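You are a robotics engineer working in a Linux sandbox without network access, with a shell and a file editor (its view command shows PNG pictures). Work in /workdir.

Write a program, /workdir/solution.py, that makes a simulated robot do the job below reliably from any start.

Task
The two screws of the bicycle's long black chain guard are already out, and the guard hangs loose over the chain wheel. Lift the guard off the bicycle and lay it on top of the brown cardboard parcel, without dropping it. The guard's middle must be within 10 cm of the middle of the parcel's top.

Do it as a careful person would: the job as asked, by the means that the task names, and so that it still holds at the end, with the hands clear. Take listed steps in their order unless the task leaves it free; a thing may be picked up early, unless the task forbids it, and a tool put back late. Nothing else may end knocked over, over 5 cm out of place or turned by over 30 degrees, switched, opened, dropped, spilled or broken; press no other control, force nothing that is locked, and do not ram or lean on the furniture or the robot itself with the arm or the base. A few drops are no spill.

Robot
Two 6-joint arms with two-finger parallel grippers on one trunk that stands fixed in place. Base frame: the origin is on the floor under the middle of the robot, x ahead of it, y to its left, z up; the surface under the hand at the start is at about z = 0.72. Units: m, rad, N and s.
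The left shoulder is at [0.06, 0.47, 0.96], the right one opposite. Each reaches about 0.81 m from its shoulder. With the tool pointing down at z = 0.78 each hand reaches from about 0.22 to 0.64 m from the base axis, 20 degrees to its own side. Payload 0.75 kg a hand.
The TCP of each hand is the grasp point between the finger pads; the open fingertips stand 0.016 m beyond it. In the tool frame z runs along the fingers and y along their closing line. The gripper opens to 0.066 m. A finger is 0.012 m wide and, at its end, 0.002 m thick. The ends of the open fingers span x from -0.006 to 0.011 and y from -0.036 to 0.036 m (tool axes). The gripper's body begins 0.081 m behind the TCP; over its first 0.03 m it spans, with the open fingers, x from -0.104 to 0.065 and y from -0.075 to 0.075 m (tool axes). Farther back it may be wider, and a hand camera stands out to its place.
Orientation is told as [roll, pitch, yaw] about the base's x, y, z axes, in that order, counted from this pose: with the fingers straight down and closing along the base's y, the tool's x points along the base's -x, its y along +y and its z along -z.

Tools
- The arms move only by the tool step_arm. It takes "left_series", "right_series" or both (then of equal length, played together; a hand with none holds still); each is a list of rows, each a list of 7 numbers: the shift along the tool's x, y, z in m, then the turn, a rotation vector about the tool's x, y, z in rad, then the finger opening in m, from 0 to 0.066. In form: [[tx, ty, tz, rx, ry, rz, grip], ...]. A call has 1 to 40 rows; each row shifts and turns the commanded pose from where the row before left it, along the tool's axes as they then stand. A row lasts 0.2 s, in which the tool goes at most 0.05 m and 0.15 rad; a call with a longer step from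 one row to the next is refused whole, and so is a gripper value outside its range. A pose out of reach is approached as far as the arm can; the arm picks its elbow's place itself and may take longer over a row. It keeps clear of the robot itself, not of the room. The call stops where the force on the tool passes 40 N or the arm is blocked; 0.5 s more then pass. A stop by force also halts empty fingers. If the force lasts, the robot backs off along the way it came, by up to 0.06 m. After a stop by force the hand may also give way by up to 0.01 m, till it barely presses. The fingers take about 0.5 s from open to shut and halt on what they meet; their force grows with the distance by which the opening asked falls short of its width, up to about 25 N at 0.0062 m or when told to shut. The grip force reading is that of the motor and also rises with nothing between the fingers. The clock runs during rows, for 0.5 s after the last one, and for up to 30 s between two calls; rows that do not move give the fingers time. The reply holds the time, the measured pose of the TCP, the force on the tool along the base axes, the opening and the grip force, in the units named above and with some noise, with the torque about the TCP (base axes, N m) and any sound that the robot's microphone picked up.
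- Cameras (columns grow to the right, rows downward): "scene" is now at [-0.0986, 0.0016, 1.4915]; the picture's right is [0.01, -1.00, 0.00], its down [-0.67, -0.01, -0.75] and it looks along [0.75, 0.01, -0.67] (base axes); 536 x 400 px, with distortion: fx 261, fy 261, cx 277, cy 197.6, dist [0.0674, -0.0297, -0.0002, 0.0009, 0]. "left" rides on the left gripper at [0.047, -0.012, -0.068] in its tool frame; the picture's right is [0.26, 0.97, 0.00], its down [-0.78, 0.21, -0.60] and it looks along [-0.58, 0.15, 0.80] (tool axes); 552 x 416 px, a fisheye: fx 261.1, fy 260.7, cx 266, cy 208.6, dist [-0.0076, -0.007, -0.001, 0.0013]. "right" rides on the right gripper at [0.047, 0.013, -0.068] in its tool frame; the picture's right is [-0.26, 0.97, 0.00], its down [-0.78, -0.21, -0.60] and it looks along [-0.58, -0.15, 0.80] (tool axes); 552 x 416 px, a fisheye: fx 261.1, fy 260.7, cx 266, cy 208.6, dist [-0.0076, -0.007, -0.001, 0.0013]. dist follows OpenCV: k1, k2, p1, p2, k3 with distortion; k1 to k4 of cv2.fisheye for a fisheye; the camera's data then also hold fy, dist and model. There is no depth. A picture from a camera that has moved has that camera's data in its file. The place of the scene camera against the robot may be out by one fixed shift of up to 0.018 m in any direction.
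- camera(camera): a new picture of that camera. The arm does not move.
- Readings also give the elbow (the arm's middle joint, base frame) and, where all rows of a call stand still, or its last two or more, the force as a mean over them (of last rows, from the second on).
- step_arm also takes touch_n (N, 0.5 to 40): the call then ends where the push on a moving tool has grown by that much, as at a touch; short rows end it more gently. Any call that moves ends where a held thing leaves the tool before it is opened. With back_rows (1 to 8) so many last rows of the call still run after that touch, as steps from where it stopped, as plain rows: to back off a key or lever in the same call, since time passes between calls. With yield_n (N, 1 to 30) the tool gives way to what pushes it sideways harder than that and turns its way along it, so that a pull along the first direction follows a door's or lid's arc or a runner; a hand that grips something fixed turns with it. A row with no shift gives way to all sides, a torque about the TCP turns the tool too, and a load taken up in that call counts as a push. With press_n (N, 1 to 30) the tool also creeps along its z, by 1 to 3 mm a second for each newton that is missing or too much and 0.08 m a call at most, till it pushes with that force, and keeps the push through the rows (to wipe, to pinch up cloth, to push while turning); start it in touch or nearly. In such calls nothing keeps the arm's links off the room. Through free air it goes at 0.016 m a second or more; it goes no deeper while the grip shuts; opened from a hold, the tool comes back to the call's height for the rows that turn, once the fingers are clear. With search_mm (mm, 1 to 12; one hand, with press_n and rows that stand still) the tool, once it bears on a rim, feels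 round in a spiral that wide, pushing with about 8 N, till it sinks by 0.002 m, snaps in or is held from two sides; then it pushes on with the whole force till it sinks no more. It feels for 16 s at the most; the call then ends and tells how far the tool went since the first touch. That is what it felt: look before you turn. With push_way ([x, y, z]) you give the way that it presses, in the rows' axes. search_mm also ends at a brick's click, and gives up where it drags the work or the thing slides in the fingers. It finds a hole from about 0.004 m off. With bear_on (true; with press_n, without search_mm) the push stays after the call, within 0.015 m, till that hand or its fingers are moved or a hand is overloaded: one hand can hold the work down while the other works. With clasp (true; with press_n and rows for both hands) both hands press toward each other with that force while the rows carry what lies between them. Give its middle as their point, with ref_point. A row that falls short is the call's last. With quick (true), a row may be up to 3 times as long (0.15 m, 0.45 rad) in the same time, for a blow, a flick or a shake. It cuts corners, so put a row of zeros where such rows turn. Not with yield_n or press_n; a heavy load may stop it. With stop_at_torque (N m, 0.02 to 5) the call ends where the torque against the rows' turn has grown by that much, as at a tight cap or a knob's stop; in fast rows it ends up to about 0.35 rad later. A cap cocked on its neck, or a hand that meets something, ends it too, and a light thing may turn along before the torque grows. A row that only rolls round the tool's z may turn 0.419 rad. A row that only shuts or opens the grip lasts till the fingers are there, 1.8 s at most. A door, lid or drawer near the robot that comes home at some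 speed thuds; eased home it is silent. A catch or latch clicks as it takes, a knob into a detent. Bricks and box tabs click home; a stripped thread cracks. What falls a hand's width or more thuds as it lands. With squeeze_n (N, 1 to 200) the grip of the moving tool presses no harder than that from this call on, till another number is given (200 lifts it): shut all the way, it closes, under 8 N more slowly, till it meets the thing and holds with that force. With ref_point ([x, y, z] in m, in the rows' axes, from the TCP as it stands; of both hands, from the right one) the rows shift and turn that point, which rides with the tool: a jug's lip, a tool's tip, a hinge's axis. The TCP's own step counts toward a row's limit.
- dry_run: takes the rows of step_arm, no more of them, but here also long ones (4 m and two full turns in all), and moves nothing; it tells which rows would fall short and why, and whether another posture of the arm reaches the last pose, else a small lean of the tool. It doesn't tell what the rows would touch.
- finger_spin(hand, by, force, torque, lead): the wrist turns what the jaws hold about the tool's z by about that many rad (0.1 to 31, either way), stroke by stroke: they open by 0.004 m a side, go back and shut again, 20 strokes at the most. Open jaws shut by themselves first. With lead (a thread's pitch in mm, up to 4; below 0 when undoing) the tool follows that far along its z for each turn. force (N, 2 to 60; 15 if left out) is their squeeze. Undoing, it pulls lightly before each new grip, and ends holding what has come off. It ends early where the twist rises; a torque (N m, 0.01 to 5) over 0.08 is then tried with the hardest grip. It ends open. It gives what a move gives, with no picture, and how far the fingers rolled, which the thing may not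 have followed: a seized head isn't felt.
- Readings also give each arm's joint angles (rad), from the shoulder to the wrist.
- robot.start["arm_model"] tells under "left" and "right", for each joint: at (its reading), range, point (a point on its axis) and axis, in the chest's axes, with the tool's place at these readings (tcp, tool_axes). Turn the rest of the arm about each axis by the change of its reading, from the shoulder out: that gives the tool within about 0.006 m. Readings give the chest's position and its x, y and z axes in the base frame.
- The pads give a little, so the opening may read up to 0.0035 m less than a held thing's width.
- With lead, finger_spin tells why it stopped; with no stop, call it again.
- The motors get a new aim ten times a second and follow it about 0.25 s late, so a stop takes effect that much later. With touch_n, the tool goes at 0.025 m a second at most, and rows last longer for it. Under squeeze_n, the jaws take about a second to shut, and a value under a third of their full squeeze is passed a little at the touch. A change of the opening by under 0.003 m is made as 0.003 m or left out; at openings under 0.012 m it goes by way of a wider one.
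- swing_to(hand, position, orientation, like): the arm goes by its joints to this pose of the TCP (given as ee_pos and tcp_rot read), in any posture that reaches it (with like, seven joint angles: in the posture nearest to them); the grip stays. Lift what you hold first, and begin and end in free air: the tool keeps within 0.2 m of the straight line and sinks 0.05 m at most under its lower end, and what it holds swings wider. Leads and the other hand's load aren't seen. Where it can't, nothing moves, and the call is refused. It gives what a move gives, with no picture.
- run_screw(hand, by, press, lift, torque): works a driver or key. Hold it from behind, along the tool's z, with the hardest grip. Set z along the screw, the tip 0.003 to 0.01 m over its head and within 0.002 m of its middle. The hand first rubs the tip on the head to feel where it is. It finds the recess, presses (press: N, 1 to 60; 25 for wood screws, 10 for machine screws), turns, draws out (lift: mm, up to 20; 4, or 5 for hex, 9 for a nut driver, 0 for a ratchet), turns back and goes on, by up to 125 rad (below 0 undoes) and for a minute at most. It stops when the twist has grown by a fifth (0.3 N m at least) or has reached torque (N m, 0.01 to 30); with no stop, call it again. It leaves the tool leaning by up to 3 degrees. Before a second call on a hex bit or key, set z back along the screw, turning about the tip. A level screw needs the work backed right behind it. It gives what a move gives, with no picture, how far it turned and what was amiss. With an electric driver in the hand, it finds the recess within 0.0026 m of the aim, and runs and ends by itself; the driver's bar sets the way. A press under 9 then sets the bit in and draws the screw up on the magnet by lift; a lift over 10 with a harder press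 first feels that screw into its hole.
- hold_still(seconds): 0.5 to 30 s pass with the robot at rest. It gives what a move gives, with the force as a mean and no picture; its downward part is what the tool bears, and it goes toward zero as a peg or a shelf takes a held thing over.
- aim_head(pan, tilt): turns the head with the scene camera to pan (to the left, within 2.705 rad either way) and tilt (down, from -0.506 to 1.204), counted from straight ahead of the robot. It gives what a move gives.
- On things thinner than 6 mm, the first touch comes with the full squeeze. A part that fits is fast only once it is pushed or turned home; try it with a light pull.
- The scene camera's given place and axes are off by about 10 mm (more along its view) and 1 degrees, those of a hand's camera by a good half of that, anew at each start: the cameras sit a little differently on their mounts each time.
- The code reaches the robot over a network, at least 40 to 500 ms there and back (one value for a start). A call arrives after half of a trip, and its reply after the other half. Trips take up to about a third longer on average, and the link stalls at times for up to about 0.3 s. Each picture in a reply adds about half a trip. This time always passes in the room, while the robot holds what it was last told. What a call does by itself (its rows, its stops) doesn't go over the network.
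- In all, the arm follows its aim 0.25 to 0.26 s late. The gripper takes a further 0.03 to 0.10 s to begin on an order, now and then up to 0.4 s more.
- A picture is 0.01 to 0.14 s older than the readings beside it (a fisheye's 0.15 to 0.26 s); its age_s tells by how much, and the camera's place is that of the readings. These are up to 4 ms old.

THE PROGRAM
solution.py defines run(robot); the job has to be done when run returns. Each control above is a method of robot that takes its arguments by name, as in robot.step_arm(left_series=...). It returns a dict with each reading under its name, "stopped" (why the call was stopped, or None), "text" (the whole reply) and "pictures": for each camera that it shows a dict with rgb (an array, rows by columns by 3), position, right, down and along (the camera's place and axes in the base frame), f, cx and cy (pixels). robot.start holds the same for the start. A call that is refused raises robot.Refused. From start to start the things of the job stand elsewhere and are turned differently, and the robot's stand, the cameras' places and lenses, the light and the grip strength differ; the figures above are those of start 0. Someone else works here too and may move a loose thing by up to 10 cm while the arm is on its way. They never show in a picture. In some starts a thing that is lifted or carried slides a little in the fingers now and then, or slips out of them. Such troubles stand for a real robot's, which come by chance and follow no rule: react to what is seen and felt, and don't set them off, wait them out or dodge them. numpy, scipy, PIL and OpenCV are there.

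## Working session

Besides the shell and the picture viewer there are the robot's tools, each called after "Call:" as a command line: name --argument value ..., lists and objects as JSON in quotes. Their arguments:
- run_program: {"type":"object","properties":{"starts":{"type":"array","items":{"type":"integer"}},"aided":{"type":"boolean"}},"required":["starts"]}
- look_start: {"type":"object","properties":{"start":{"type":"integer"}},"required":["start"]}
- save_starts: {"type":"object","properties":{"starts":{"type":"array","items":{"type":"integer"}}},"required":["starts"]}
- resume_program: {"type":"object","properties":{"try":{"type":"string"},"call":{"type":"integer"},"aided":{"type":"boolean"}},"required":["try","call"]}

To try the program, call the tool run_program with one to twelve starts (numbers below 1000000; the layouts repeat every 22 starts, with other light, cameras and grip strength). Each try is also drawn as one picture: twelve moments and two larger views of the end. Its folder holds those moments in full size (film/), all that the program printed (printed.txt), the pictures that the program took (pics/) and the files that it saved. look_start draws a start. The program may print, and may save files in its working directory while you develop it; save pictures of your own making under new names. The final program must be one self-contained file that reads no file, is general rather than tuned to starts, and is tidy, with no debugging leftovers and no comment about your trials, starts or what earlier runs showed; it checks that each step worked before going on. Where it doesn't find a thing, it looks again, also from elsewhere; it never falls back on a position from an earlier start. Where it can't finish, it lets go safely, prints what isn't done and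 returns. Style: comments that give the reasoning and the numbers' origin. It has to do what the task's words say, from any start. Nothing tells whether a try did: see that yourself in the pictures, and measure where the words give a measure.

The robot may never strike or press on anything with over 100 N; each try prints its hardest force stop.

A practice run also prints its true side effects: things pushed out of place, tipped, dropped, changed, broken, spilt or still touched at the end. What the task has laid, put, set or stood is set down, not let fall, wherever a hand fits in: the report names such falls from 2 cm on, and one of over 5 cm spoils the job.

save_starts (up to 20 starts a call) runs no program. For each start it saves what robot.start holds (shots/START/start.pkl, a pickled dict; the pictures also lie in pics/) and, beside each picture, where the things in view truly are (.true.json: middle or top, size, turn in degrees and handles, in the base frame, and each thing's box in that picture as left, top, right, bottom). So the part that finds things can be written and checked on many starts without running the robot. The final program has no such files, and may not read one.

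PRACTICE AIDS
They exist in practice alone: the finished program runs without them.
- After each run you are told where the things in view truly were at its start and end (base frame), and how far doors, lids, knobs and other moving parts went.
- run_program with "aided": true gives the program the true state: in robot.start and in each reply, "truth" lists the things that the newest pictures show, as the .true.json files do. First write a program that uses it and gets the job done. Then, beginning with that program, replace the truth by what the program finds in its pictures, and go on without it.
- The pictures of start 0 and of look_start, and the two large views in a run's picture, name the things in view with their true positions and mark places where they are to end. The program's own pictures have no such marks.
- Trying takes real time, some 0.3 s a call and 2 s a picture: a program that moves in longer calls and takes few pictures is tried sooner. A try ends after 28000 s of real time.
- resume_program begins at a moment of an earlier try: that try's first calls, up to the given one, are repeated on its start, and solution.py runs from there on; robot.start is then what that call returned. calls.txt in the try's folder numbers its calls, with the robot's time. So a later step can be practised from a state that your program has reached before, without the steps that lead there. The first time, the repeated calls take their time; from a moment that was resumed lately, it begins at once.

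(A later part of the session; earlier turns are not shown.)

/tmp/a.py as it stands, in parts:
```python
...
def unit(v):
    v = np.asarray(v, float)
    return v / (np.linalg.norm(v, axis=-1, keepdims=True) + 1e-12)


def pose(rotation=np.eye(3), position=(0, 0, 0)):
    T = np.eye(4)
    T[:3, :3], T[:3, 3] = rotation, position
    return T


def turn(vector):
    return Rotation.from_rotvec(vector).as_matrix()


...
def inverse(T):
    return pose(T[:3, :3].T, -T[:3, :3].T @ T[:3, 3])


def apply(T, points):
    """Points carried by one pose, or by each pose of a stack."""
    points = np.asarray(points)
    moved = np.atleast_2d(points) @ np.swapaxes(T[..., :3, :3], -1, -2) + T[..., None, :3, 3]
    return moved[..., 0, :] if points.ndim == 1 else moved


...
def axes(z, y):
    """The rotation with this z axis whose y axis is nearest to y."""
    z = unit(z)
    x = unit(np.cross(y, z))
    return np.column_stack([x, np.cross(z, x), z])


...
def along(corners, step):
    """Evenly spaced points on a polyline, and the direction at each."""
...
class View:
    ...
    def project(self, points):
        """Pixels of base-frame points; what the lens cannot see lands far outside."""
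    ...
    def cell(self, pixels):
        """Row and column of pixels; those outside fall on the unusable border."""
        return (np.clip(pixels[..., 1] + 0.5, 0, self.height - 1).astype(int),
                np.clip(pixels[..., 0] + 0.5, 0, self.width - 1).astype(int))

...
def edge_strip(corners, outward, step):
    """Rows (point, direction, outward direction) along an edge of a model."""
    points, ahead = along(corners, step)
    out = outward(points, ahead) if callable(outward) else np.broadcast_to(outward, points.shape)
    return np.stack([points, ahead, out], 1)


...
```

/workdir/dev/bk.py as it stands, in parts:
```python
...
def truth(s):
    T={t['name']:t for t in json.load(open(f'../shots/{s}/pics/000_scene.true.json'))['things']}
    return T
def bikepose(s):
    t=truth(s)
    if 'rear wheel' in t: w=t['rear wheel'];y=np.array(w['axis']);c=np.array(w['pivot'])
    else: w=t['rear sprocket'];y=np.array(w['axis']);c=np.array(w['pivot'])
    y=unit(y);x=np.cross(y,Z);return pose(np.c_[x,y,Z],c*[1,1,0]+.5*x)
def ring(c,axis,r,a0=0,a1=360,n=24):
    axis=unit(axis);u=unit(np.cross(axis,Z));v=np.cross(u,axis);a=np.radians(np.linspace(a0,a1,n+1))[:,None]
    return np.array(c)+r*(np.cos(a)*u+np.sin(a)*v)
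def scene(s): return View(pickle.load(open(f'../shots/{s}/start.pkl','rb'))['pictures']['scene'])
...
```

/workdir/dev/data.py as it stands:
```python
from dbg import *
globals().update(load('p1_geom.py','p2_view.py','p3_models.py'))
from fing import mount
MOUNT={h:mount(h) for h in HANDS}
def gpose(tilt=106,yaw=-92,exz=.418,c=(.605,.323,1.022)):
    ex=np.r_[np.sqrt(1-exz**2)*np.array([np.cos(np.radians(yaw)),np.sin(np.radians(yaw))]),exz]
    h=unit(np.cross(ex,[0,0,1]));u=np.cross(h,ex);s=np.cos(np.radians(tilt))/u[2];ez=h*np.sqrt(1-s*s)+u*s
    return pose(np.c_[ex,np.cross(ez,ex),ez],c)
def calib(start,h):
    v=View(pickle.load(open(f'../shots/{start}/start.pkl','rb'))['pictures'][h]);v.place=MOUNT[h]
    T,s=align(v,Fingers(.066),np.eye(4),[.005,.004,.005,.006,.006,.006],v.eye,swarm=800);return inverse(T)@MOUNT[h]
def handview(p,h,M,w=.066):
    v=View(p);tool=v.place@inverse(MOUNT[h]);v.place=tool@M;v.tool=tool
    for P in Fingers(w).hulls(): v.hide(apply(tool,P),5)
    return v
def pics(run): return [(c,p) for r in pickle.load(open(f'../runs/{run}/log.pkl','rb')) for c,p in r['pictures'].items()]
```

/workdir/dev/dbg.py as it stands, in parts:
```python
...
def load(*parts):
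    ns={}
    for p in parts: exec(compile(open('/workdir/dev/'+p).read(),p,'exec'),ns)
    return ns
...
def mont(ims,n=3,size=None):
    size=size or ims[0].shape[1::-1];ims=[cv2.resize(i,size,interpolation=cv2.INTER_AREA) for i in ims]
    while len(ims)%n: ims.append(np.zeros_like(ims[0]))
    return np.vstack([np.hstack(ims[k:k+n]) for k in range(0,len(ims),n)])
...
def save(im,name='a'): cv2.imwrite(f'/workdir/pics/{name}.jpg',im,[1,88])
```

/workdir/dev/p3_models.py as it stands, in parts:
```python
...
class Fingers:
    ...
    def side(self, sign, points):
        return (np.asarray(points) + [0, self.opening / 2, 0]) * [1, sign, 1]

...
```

View /workdir/pics/a.jpg

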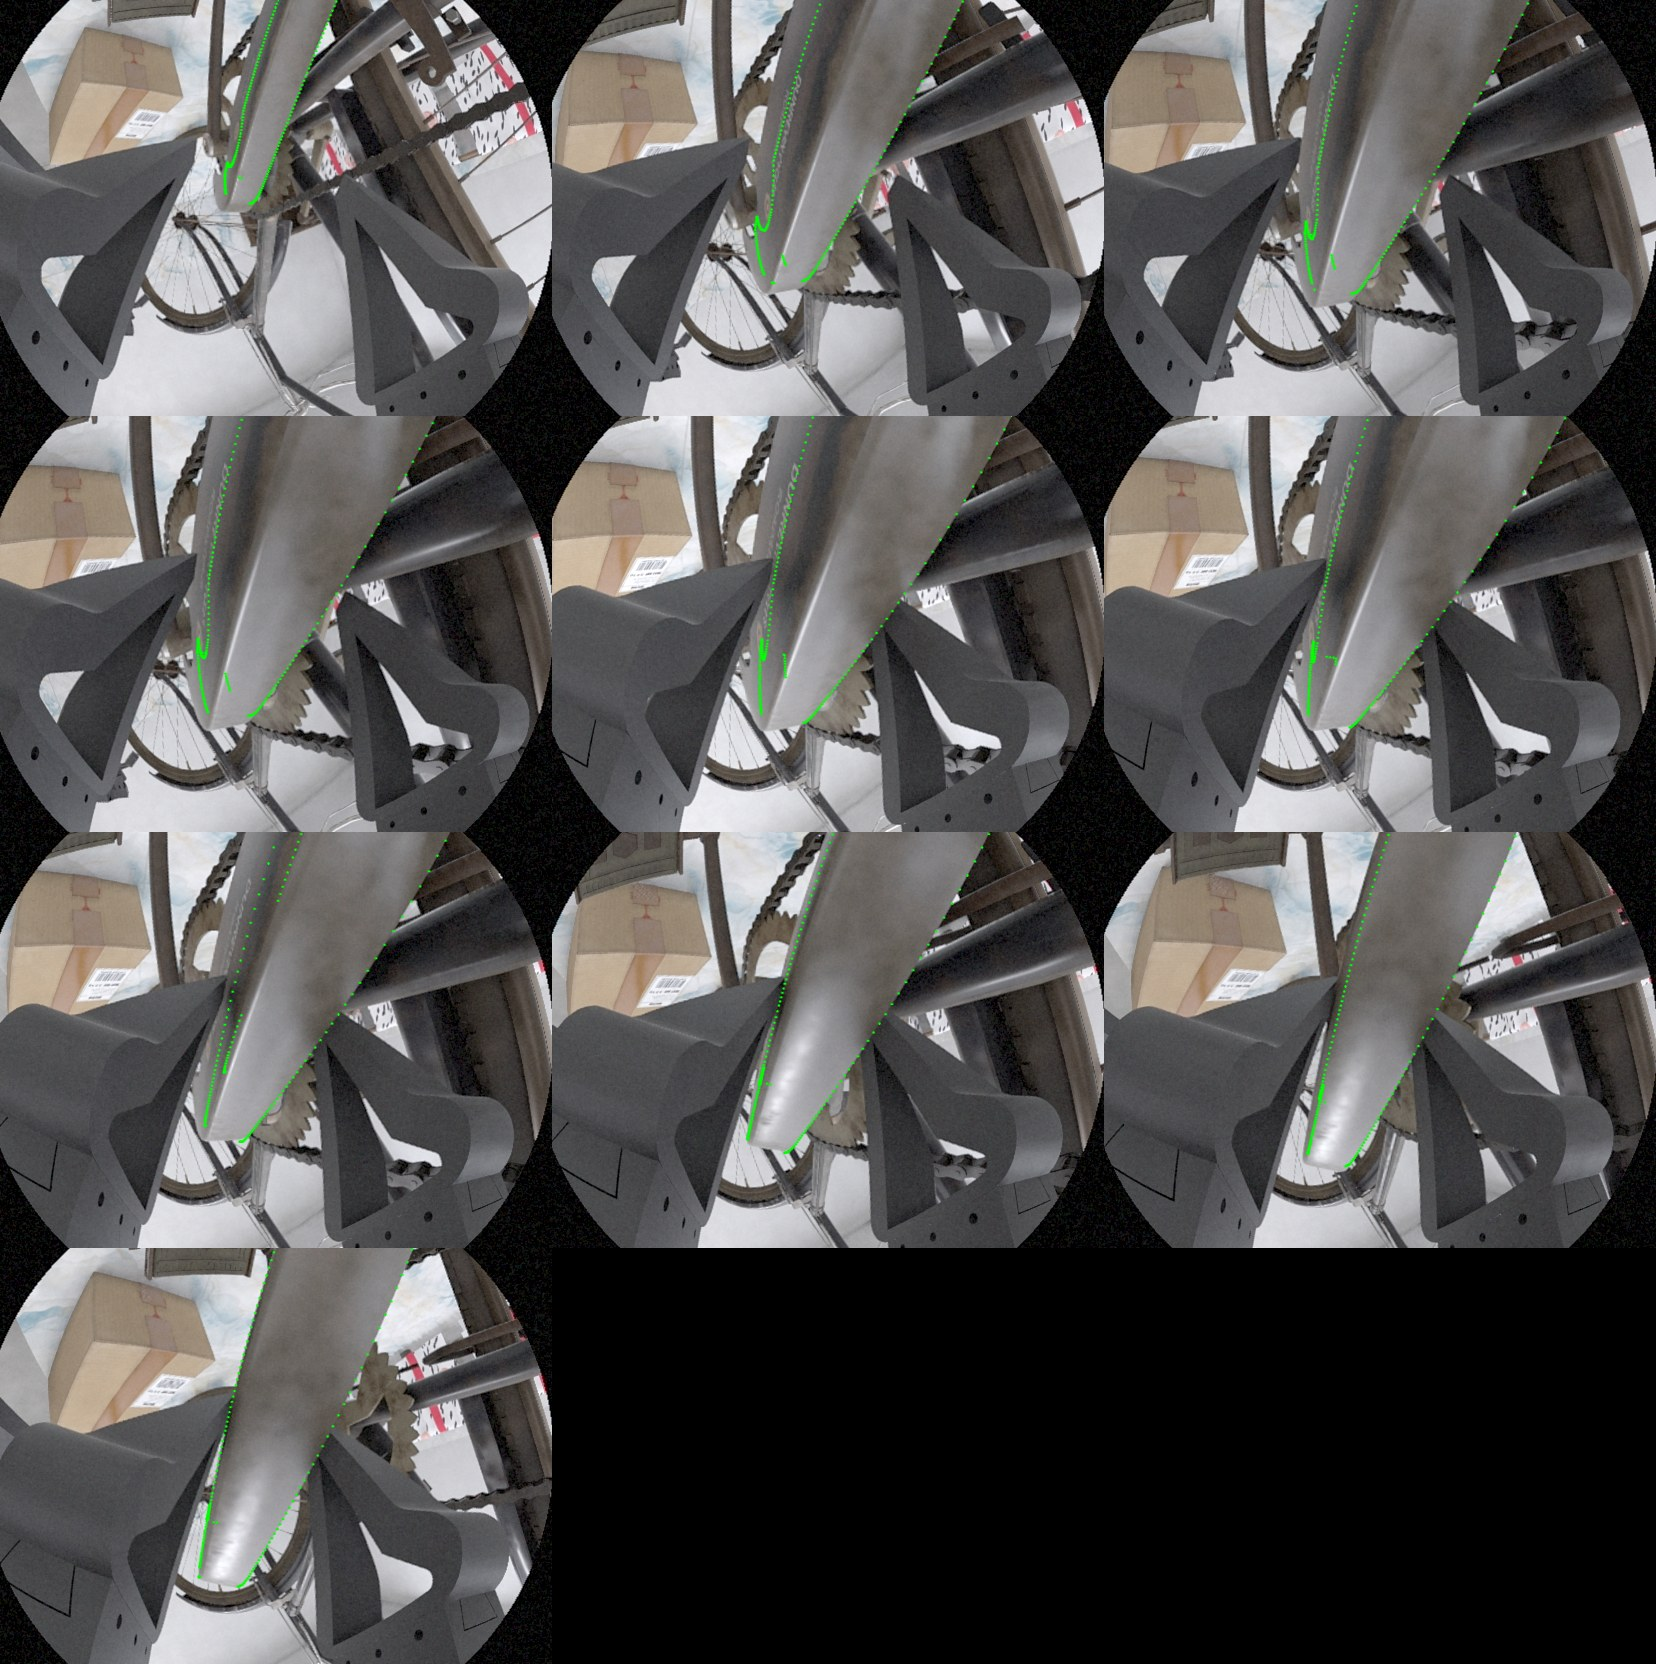

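```bash
cd /workdir/dev; python3 - <<'EOF'
s=open('bk.py').read()
a=s.index("    if 'rear wheel' in t");b=s.index("def ring")
s=s[:a]+'''    for n,o,sg in (('rear wheel',(-.5,0),1),('rear sprocket',(-.5,0),1),('right pedal',(-.135,0),1)):
        if n in t:
            y=unit(t[n]['axis']);x=np.cross(y,Z);return pose(np.c_[x,y,Z],np.array(t[n]['pivot'])*[1,1,0]-o[0]*x)
    print(s,t.keys())
'''+s[b:]
s=s.replace("T={t['name']:t for t in json.load(open(f'../shots/{s}/pics/000_scene.true.json'))['things']}","T={t['name']:t for c in ('left','right','scene') for t in json.load(open(f'../shots/{s}/pics/000_{c}.true.json'))['things']}")
open('bk.py','w').write(s)
EOF
python3 bk.py && python3 - <<'EOF'
import sys;sys.path.insert(0,'/workdir/dev')
from bk import *
seen={}
for s in range(40):
    B=bikepose(s)
    for n,t in truth(s).items():
        c=apply(inverse(B),np.array(t['centre']))
        seen.setdefault(n,[]).append(c)
for n,c in seen.items():
    c=np.array(c);print(n,len(c),np.round(np.median(c,0),3),np.round(c.std(0),3))
EOF
```

```text
5 dict_keys(['chain guard', 'parcel', 'long brake rod', 'front wheel', 'left pedal', 'pedal crank', 'handlebar'])Traceback (most recent call last):
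  File "/workdir/dev/bk.py", line 21, in <module>
    P=v.project(apply(B,np.c_[np.full(20,x),np.zeros(20),np.linspace(.8,1.7,20)]))*1.6
                ~~~~~^^^^^^^^^^^^^^^^^^^^^^^^^^^^^^^^^^^^^^^^^^^^^^^^^^^^^^^^^^^^
  File "p1_geom.py", line 39, in apply
    moved = np.atleast_2d(points) @ np.swapaxes(T[..., :3, :3], -1, -2) + T[..., None, :3, 3]
                                                ~^^^^^^^^^^^^^
TypeError: 'NoneType' object is not subscriptable
```

```bash
cd /workdir/dev; sed -i "s/('right pedal',(-.135,0),1))/('right pedal',(-.135,0),1),('pedal crank',(0,0),1))/" bk.py
python3 bk.py && python3 - <<'EOF'
import sys;sys.path.insert(0,'/workdir/dev')
from bk import *
seen={}
for s in range(40):
    B=bikepose(s)
    for n,t in truth(s).items():
        c=apply(inverse(B),np.array(t['centre']))
        seen.setdefault(n,[]).append(c)
for n,c in seen.items():
    c=np.array(c);print(n,len(c),np.round(np.median(c,0),3),np.round(c.std(0),3))
EOF
```

```text
chain guard 40 [-0.126 -0.057  1.022] [0.011 0.01  0.025]
parcel 40 [ 0.171 -0.206  0.795] [0.141 0.038 0.   ]
rear guard bracket 36 [-0.24  -0.063  1.11 ] [0.034 0.    0.   ]
right pedal 29 [-0.135 -0.15   0.942] [0.    0.    0.016]
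front wheel 36 [ 0.618 -0.04   1.063] [0. 0. 0.]
rear sprocket 36 [-0.5   -0.047  1.112] [0. 0. 0.]
rear brake stirrup 15 [-0.145 -0.003  1.053] [0.05 0.   0.  ]
rear wheel 29 [-0.5    0.     1.112] [0. 0. 0.]
flat screwdriver 15 [ 0.671 -0.256  0.731] [0. 0. 0.]
stand catch 26 [-0.534 -0.082  1.092] [0. 0. 0.]
front brake stirrup 19 [ 0.445 -0.023  1.407] [0.046 0.001 0.   ]
long brake rod 11 [ 0.182 -0.023  1.269] [0.057 0.    0.   ]
bicycle stand 17 [-0.483 -0.001  0.887] [0. 0. 0.]
bicycle 9 [-0.227  0.     1.34 ] [0.062 0.    0.   ]
left pedal 4 [-0.014  0.149  1.205] [0.148 0.001 0.031]
pedal crank 6 [ 0.    -0.013  1.058] [0.07 0.   0.  ]
handlebar 2 [0.35  0.015 1.536] [0. 0. 0.]
brown rag 2 [-0.366 -0.037  0.735] [0. 0. 0.]
short screw 2 [-0.305  0.068  0.724] [0. 0. 0.]
pliers handle 2 [-0.239  0.076  0.729] [0. 0. 0.]
combination pliers 2 [-0.247  0.103  0.728] [0. 0. 0.]
front guard bracket 2 [-0.051 -0.054  1.087] [0. 0. 0.]
upper bell crank 8 [ 0.322 -0.022  1.423] [0.064 0.    0.   ]
rear guard screw 2 [ 0.497 -0.262  0.727] [0. 0. 0.]
front guard screw 1 [ 0.547 -0.262  0.727] [0. 0. 0.]
```

View /workdir/pics/a.jpg

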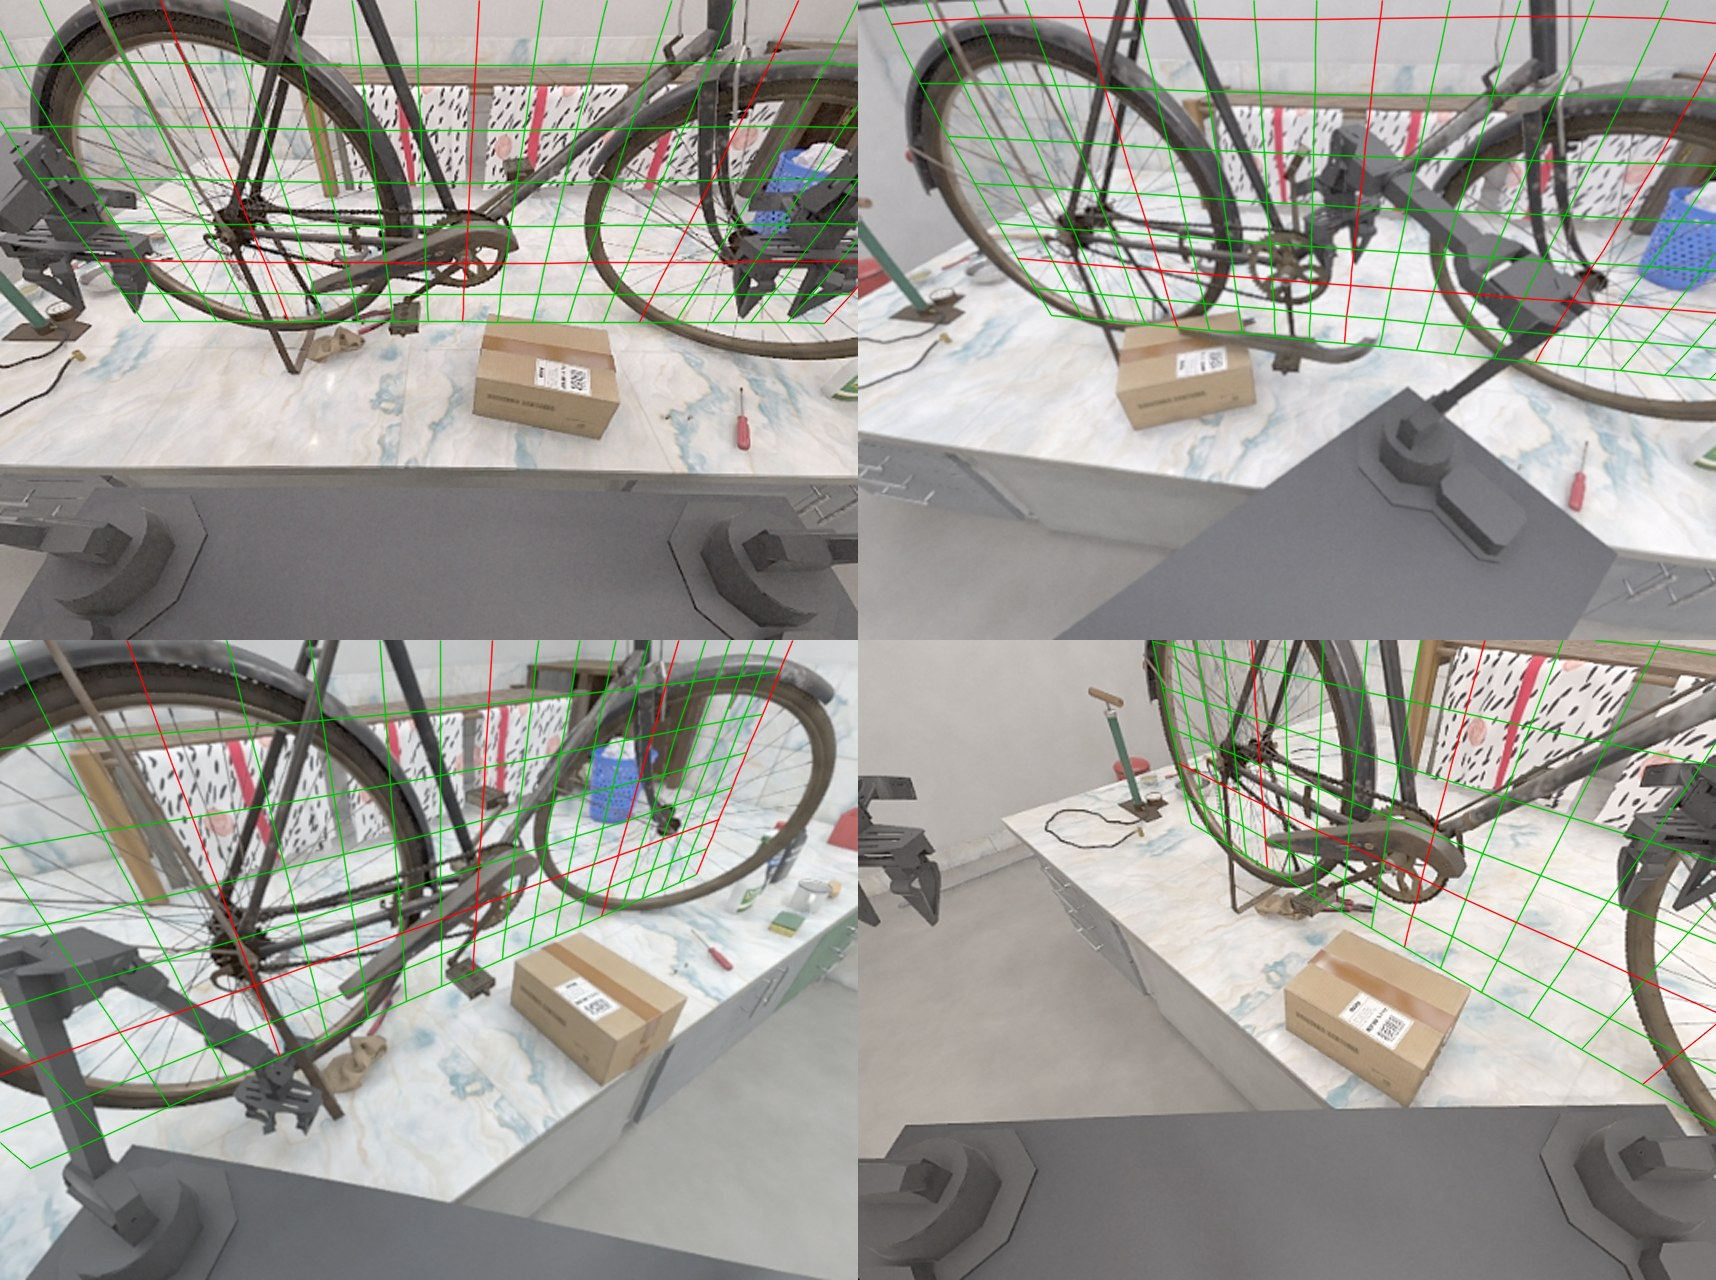

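```bash
cd /workdir/dev; python3 - <<'EOF'
s=open('bk.py').read()
s=s.replace("('right pedal',(-.135,0),1),('pedal crank',(0,0),1))","('pedal crank',(0,0),1),('right pedal',(-.135,0),1))")
s=s.replace("    t=truth(s)\n","    t=truth(s)\n    if s%22==8: y=np.array([.7071,-.7071,0]);x=np.cross(y,Z);return pose(np.c_[x,y,Z],np.array([.493,-.494,0])+.013*y)\n")
open('bk.py','w').write(s)
EOF
python3 - <<'EOF'
import sys;sys.path.insert(0,'/workdir/dev')
from bk import *
k=800;xs=np.arange(-.95,1.05,1/k);zs=np.arange(1.75,.7,-1/k);xx,zz=np.meshgrid(xs,zs)
P=np.stack([xx,0*xx,zz],-1).reshape(-1,3);acc=0;n=0
for s in range(40):
    if s%22 in (5,7,8): continue
    v=scene(s);u=v.project(apply(bikepose(s),P)).reshape(*xx.shape,2).astype(np.float32)
    w=cv2.remap(np.ones(v.grey.shape,np.float32),u,None,cv2.INTER_LINEAR)
    acc=acc+cv2.remap(v.colour,u,None,cv2.INTER_LINEAR);n=n+w
im=gam(np.clip(acc/(n[...,None]+1e-3)*240,0,255).astype(np.uint8))[...,::-1].copy()
for x in np.arange(-.9,1.01,.1):
    c=int((x+.95)*k);im[::4,c]=(0,160,0);cv2.putText(im,'%.1f'%x,(c-12,14),0,.45,(0,0,255),1)
for z in np.arange(.8,1.71,.1):
    r=int((1.75-z)*k);im[r,::4]=(0,160,0);cv2.putText(im,'%.1f'%z,(2,r),0,.45,(0,0,255),1)
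save(im)
EOF
```

```text
(no output)
```

View /workdir/pics/a.jpg

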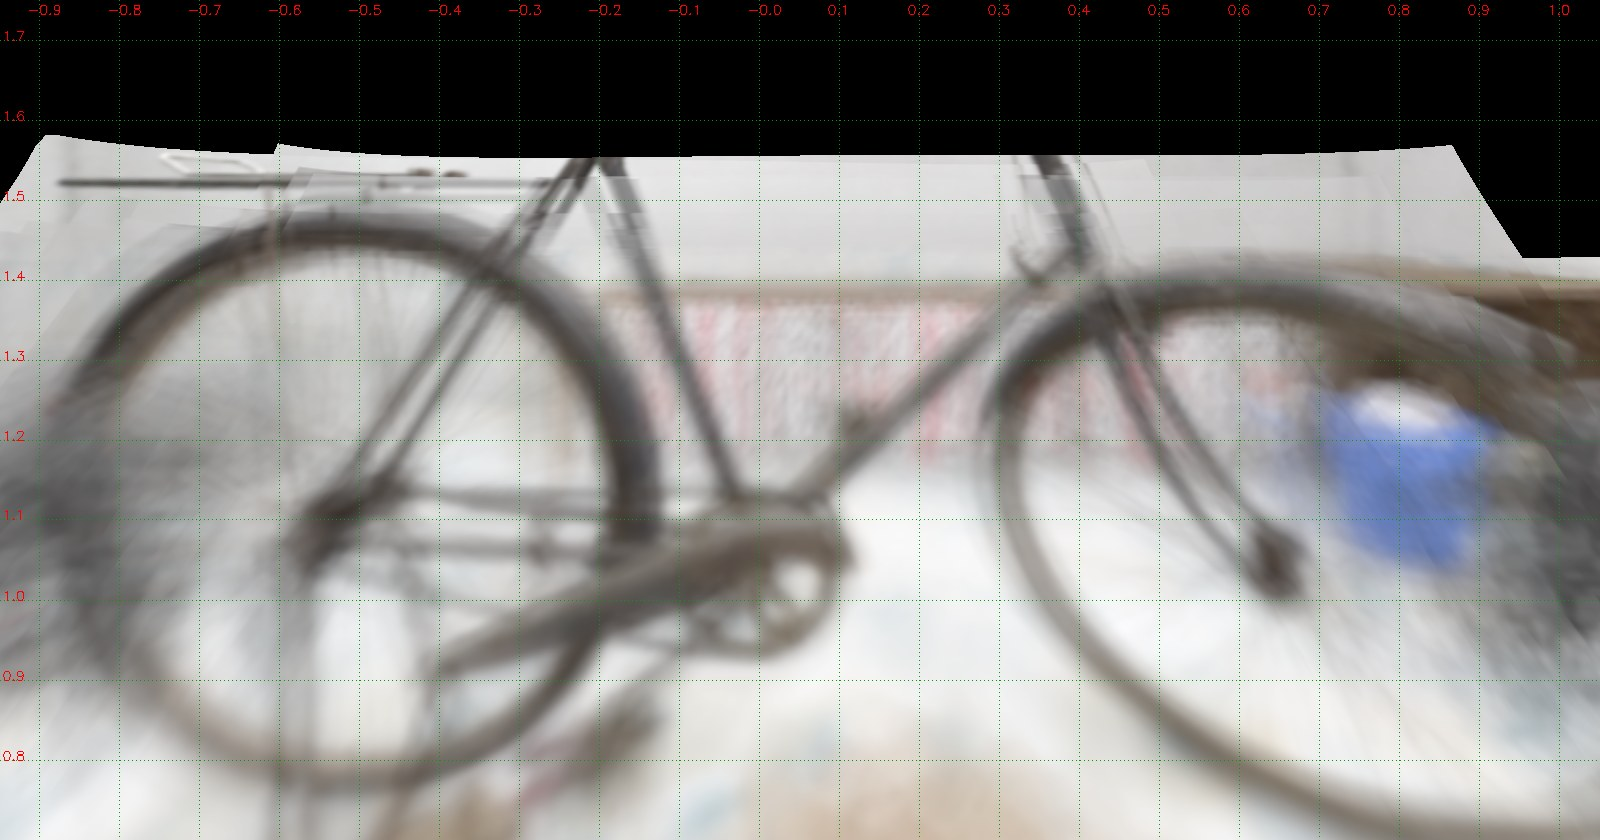

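```bash
cd /workdir/dev; cat > p3b_models.py <<'EOF'


def arc(centre, axis, radius, first=0, last=360):
    """Corners of an upright ring; angles in degrees, counted upward from the forward side."""
    ahead = unit(np.cross(axis, Z))
    angles = np.radians(np.linspace(first, last, round((last - first) / 10) + 1))[:, None]
    return centre + radius * (np.cos(angles) * ahead + np.sin(angles) * np.cross(ahead, unit(axis)))


class Bicycle:
    """The bicycle on its stand as tubes (corners, radius), measured in rectified pictures.

    Its frame lies on the floor under the crank axle: x forward, y to the rider's left, z up.
    """

    REAR, CRANK, FRONT = np.array([[-0.5, 0, 1.112], [0, 0, 1.058], [0.618, -0.04, 1.063]])
    STEERED = [0.61, 0.75, 0.27]                # the front axle
    # Unscrewed, the guard drops onto the crank's boss: tail 25 degrees down, top leaning out.
    HANGING = pose(axes([0.094, -0.957, -0.276], [-0.409, -0.289, 0.866]), [-0.126, -0.057, 1.022])
    PLAIN = [(arc(REAR, Y, 0.327, 195, 345), 0.022),            # rear tyre
             (arc(REAR, Y, 0.338, 0, 180), 0.033),              # and with its mudguard
             (arc(FRONT, STEERED, 0.327, 170, 390), 0.021),     # front tyre
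             ([[-0.04, 0, 1.16], [-0.24, 0, 1.68]], 0.015),     # seat tube
             ([[0.09, 0, 1.145], [0.39, 0, 1.43]], 0.015),      # down tube
             ([[-0.48, -0.055, 1.14], [-0.22, -0.02, 1.55]], 0.009)]    # seat stay
    OTHER = [(arc(FRONT, STEERED, 0.34, 30, 170), 0.033),       # front mudguard
             ([[0.09, 0, 1.145], CRANK, [-0.04, 0, 1.16]], 0.018),
             ([[0.618, -0.04, 1.063], [0.52, -0.03, 1.17], [0.42, 0, 1.39]], 0.055),    # fork
             ([[0.42, 0, 1.39], [0.28, 0, 1.72]], 0.035),       # head tube
             ([[0.33, 0, 1.6], [-0.22, 0, 1.62]], 0.016),       # top tube
             ([[0.28, 0, 1.72], [0.17, -0.16, 1.7], [0, -0.07, 1.63]], 0.04),   # handlebar
             ([[-0.87, -0.06, 1.52], [-0.27, -0.06, 1.52]], 0.02),      # rack
             ([[-0.6, -0.07, 1.52], [-0.5, -0.07, 1.112]], 0.01),
             ([[-0.5, -0.085, 1.11], [-0.5, 0.085, 1.11]], 0.04),       # rear hub
             ([[-0.5, -0.075, 1.11], [-0.47, -0.17, 0.73], [-0.47, 0.17, 0.73]], 0.014),   # stand
             ([[0, -0.025, 1.058], [-0.15, -0.032, 1.078], [-0.5, -0.055, 1.112]], 0.011),
             ([[0, -0.047, 1.154], [-0.5, -0.047, 1.15]], 0.006),       # chain
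             ([[0, -0.047, 0.96], [-0.5, -0.047, 1.07]], 0.006),
             (arc(CRANK - 0.047 * Y, Y, 0.096), 0.006),                 # chain wheel
             (arc(CRANK - 0.047 * Y, Y, 0.05), 0.006),
             ([[0, -0.08, 1.058], CRANK], 0.018),
             (arc(REAR, Y, 0.23), 0.02), (arc(REAR, Y, 0.13), 0.03),    # spokes
             (arc(FRONT, STEERED, 0.23), 0.02), (arc(FRONT, STEERED, 0.13), 0.03)]

    def __init__(self):
        self.tubes = [(*along(corners, 0.004), radius) for corners, radius in self.PLAIN]
        self.spine = np.vstack([points[::8] for points, _, _ in self.tubes])

    def edges(self, eye):
        """Both silhouettes of the tubes that stand out plainly."""
        strips = []
        for points, ahead, radius in self.tubes:
            out = unit(np.cross(ahead, eye - points))
            strips += [np.stack([points + s * radius * out, ahead, s * out], 1) for s in (1, -1)]
        return np.concatenate(strips)

    def misfit(self, view, poses):
        return view.bright(apply(poses, self.spine))

    def balls(self, T):
        """Rows (x, y, z, radius) that cover the bicycle standing at T."""
        parts = [(along(corners, 0.006)[0], radius) for corners, radius in self.PLAIN + self.OTHER]
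        return np.vstack([np.column_stack([apply(T, p), np.full(len(p), r)]) for p, r in parts])


class Parcel:
    """The cardboard box, 0.30 x 0.22 x 0.15 m, about the middle of its top."""

    HALF, HEIGHT = np.array([0.15, 0.11]), 0.15

    def __init__(self):
        ring = np.array([[1, 1], [-1, 1], [-1, -1], [1, -1]]) * self.HALF
        self.top = np.column_stack([ring, np.zeros(4)])
        self.corners = np.vstack([self.top, self.top - self.HEIGHT * Z])

    def edges(self, eye):
        """The top's four edges, and the foot and outer uprights of the sides in sight."""
        ends = list(zip(self.top, np.roll(self.top, -1, 0)))
        normals = [unit(a + b) for a, b in ends]
        seen = [(eye - a) @ n > 0 for (a, _), n in zip(ends, normals)]
        down, strips = -self.HEIGHT * Z, []
        for i, ((a, b), normal) in enumerate(zip(ends, normals)):
            strips.append(edge_strip([a, b], Z if seen[i] else normal, 0.003))
            if seen[i]:
                strips.append(edge_strip([a + down, b + down], -Z, 0.003))
                strips += [edge_strip([c, c + down], unit(c - d), 0.003) for c, d, hidden in
                           ((a, b, not seen[i - 1]), (b, a, not seen[(i + 1) % 4])) if hidden]
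        return np.concatenate(strips)

    def misfit(self, view, poses):
        """Cardboard has to lie just inside the top's edges, and none well outside the box."""
        inner = along(np.vstack([self.top, self.top[:1]]) * 0.88, 0.04)[0]
        cells = view.cell(view.project(apply(poses, inner)))
        return 0.5 * ((1 - view.cardboard[cells]) * view.usable[cells]).mean(-1)
EOF
python3 - <<'EOF'
import sys;sys.path.insert(0,'/workdir/dev')
from bk import *
ims=[]
rows=[]
for s in range(40):
    v=scene(s);t=truth(s)['parcel'];P=pose(turn([0,0,np.radians(t['yaw'])]),np.array(t['centre'])+[0,0,.075])
    c=v.colour;m=c.sum(2)+.05
    pts=np.array([[x,y,0] for x in (-.12,-.06,0,.06,.12) for y in (-.08,.08)])
    q=v.cell(v.project(apply(P,pts)));col=np.median(c[q],0)
    rows.append(col)
    if s in (0,1,3,5,7,8,13,17,19):
        b=(c[...,0]-c[...,2])/m
        ims.append(np.uint8(np.clip(np.dstack([b*4,b*4*(v.grey>.3),b*4*(v.grey>.3)*(np.abs((c[...,1]-c[...,2])/(c[...,0]-c[...,2]+1e-3)-.55)<.25)]),0,1)*255))
rows=np.array(rows);print(np.round(np.percentile(np.c_[rows,(rows[:,0]-rows[:,2])/rows.sum(1),(rows[:,1]-rows[:,2])/(rows[:,0]-rows[:,2])],[0,50,100],axis=0),3))
save(mont(ims,3))
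EOF
```

```text
[[0.654 0.536 0.389 0.111 0.436]
 [0.741 0.615 0.454 0.16  0.549]
 [0.786 0.657 0.528 0.17  0.592]]
```

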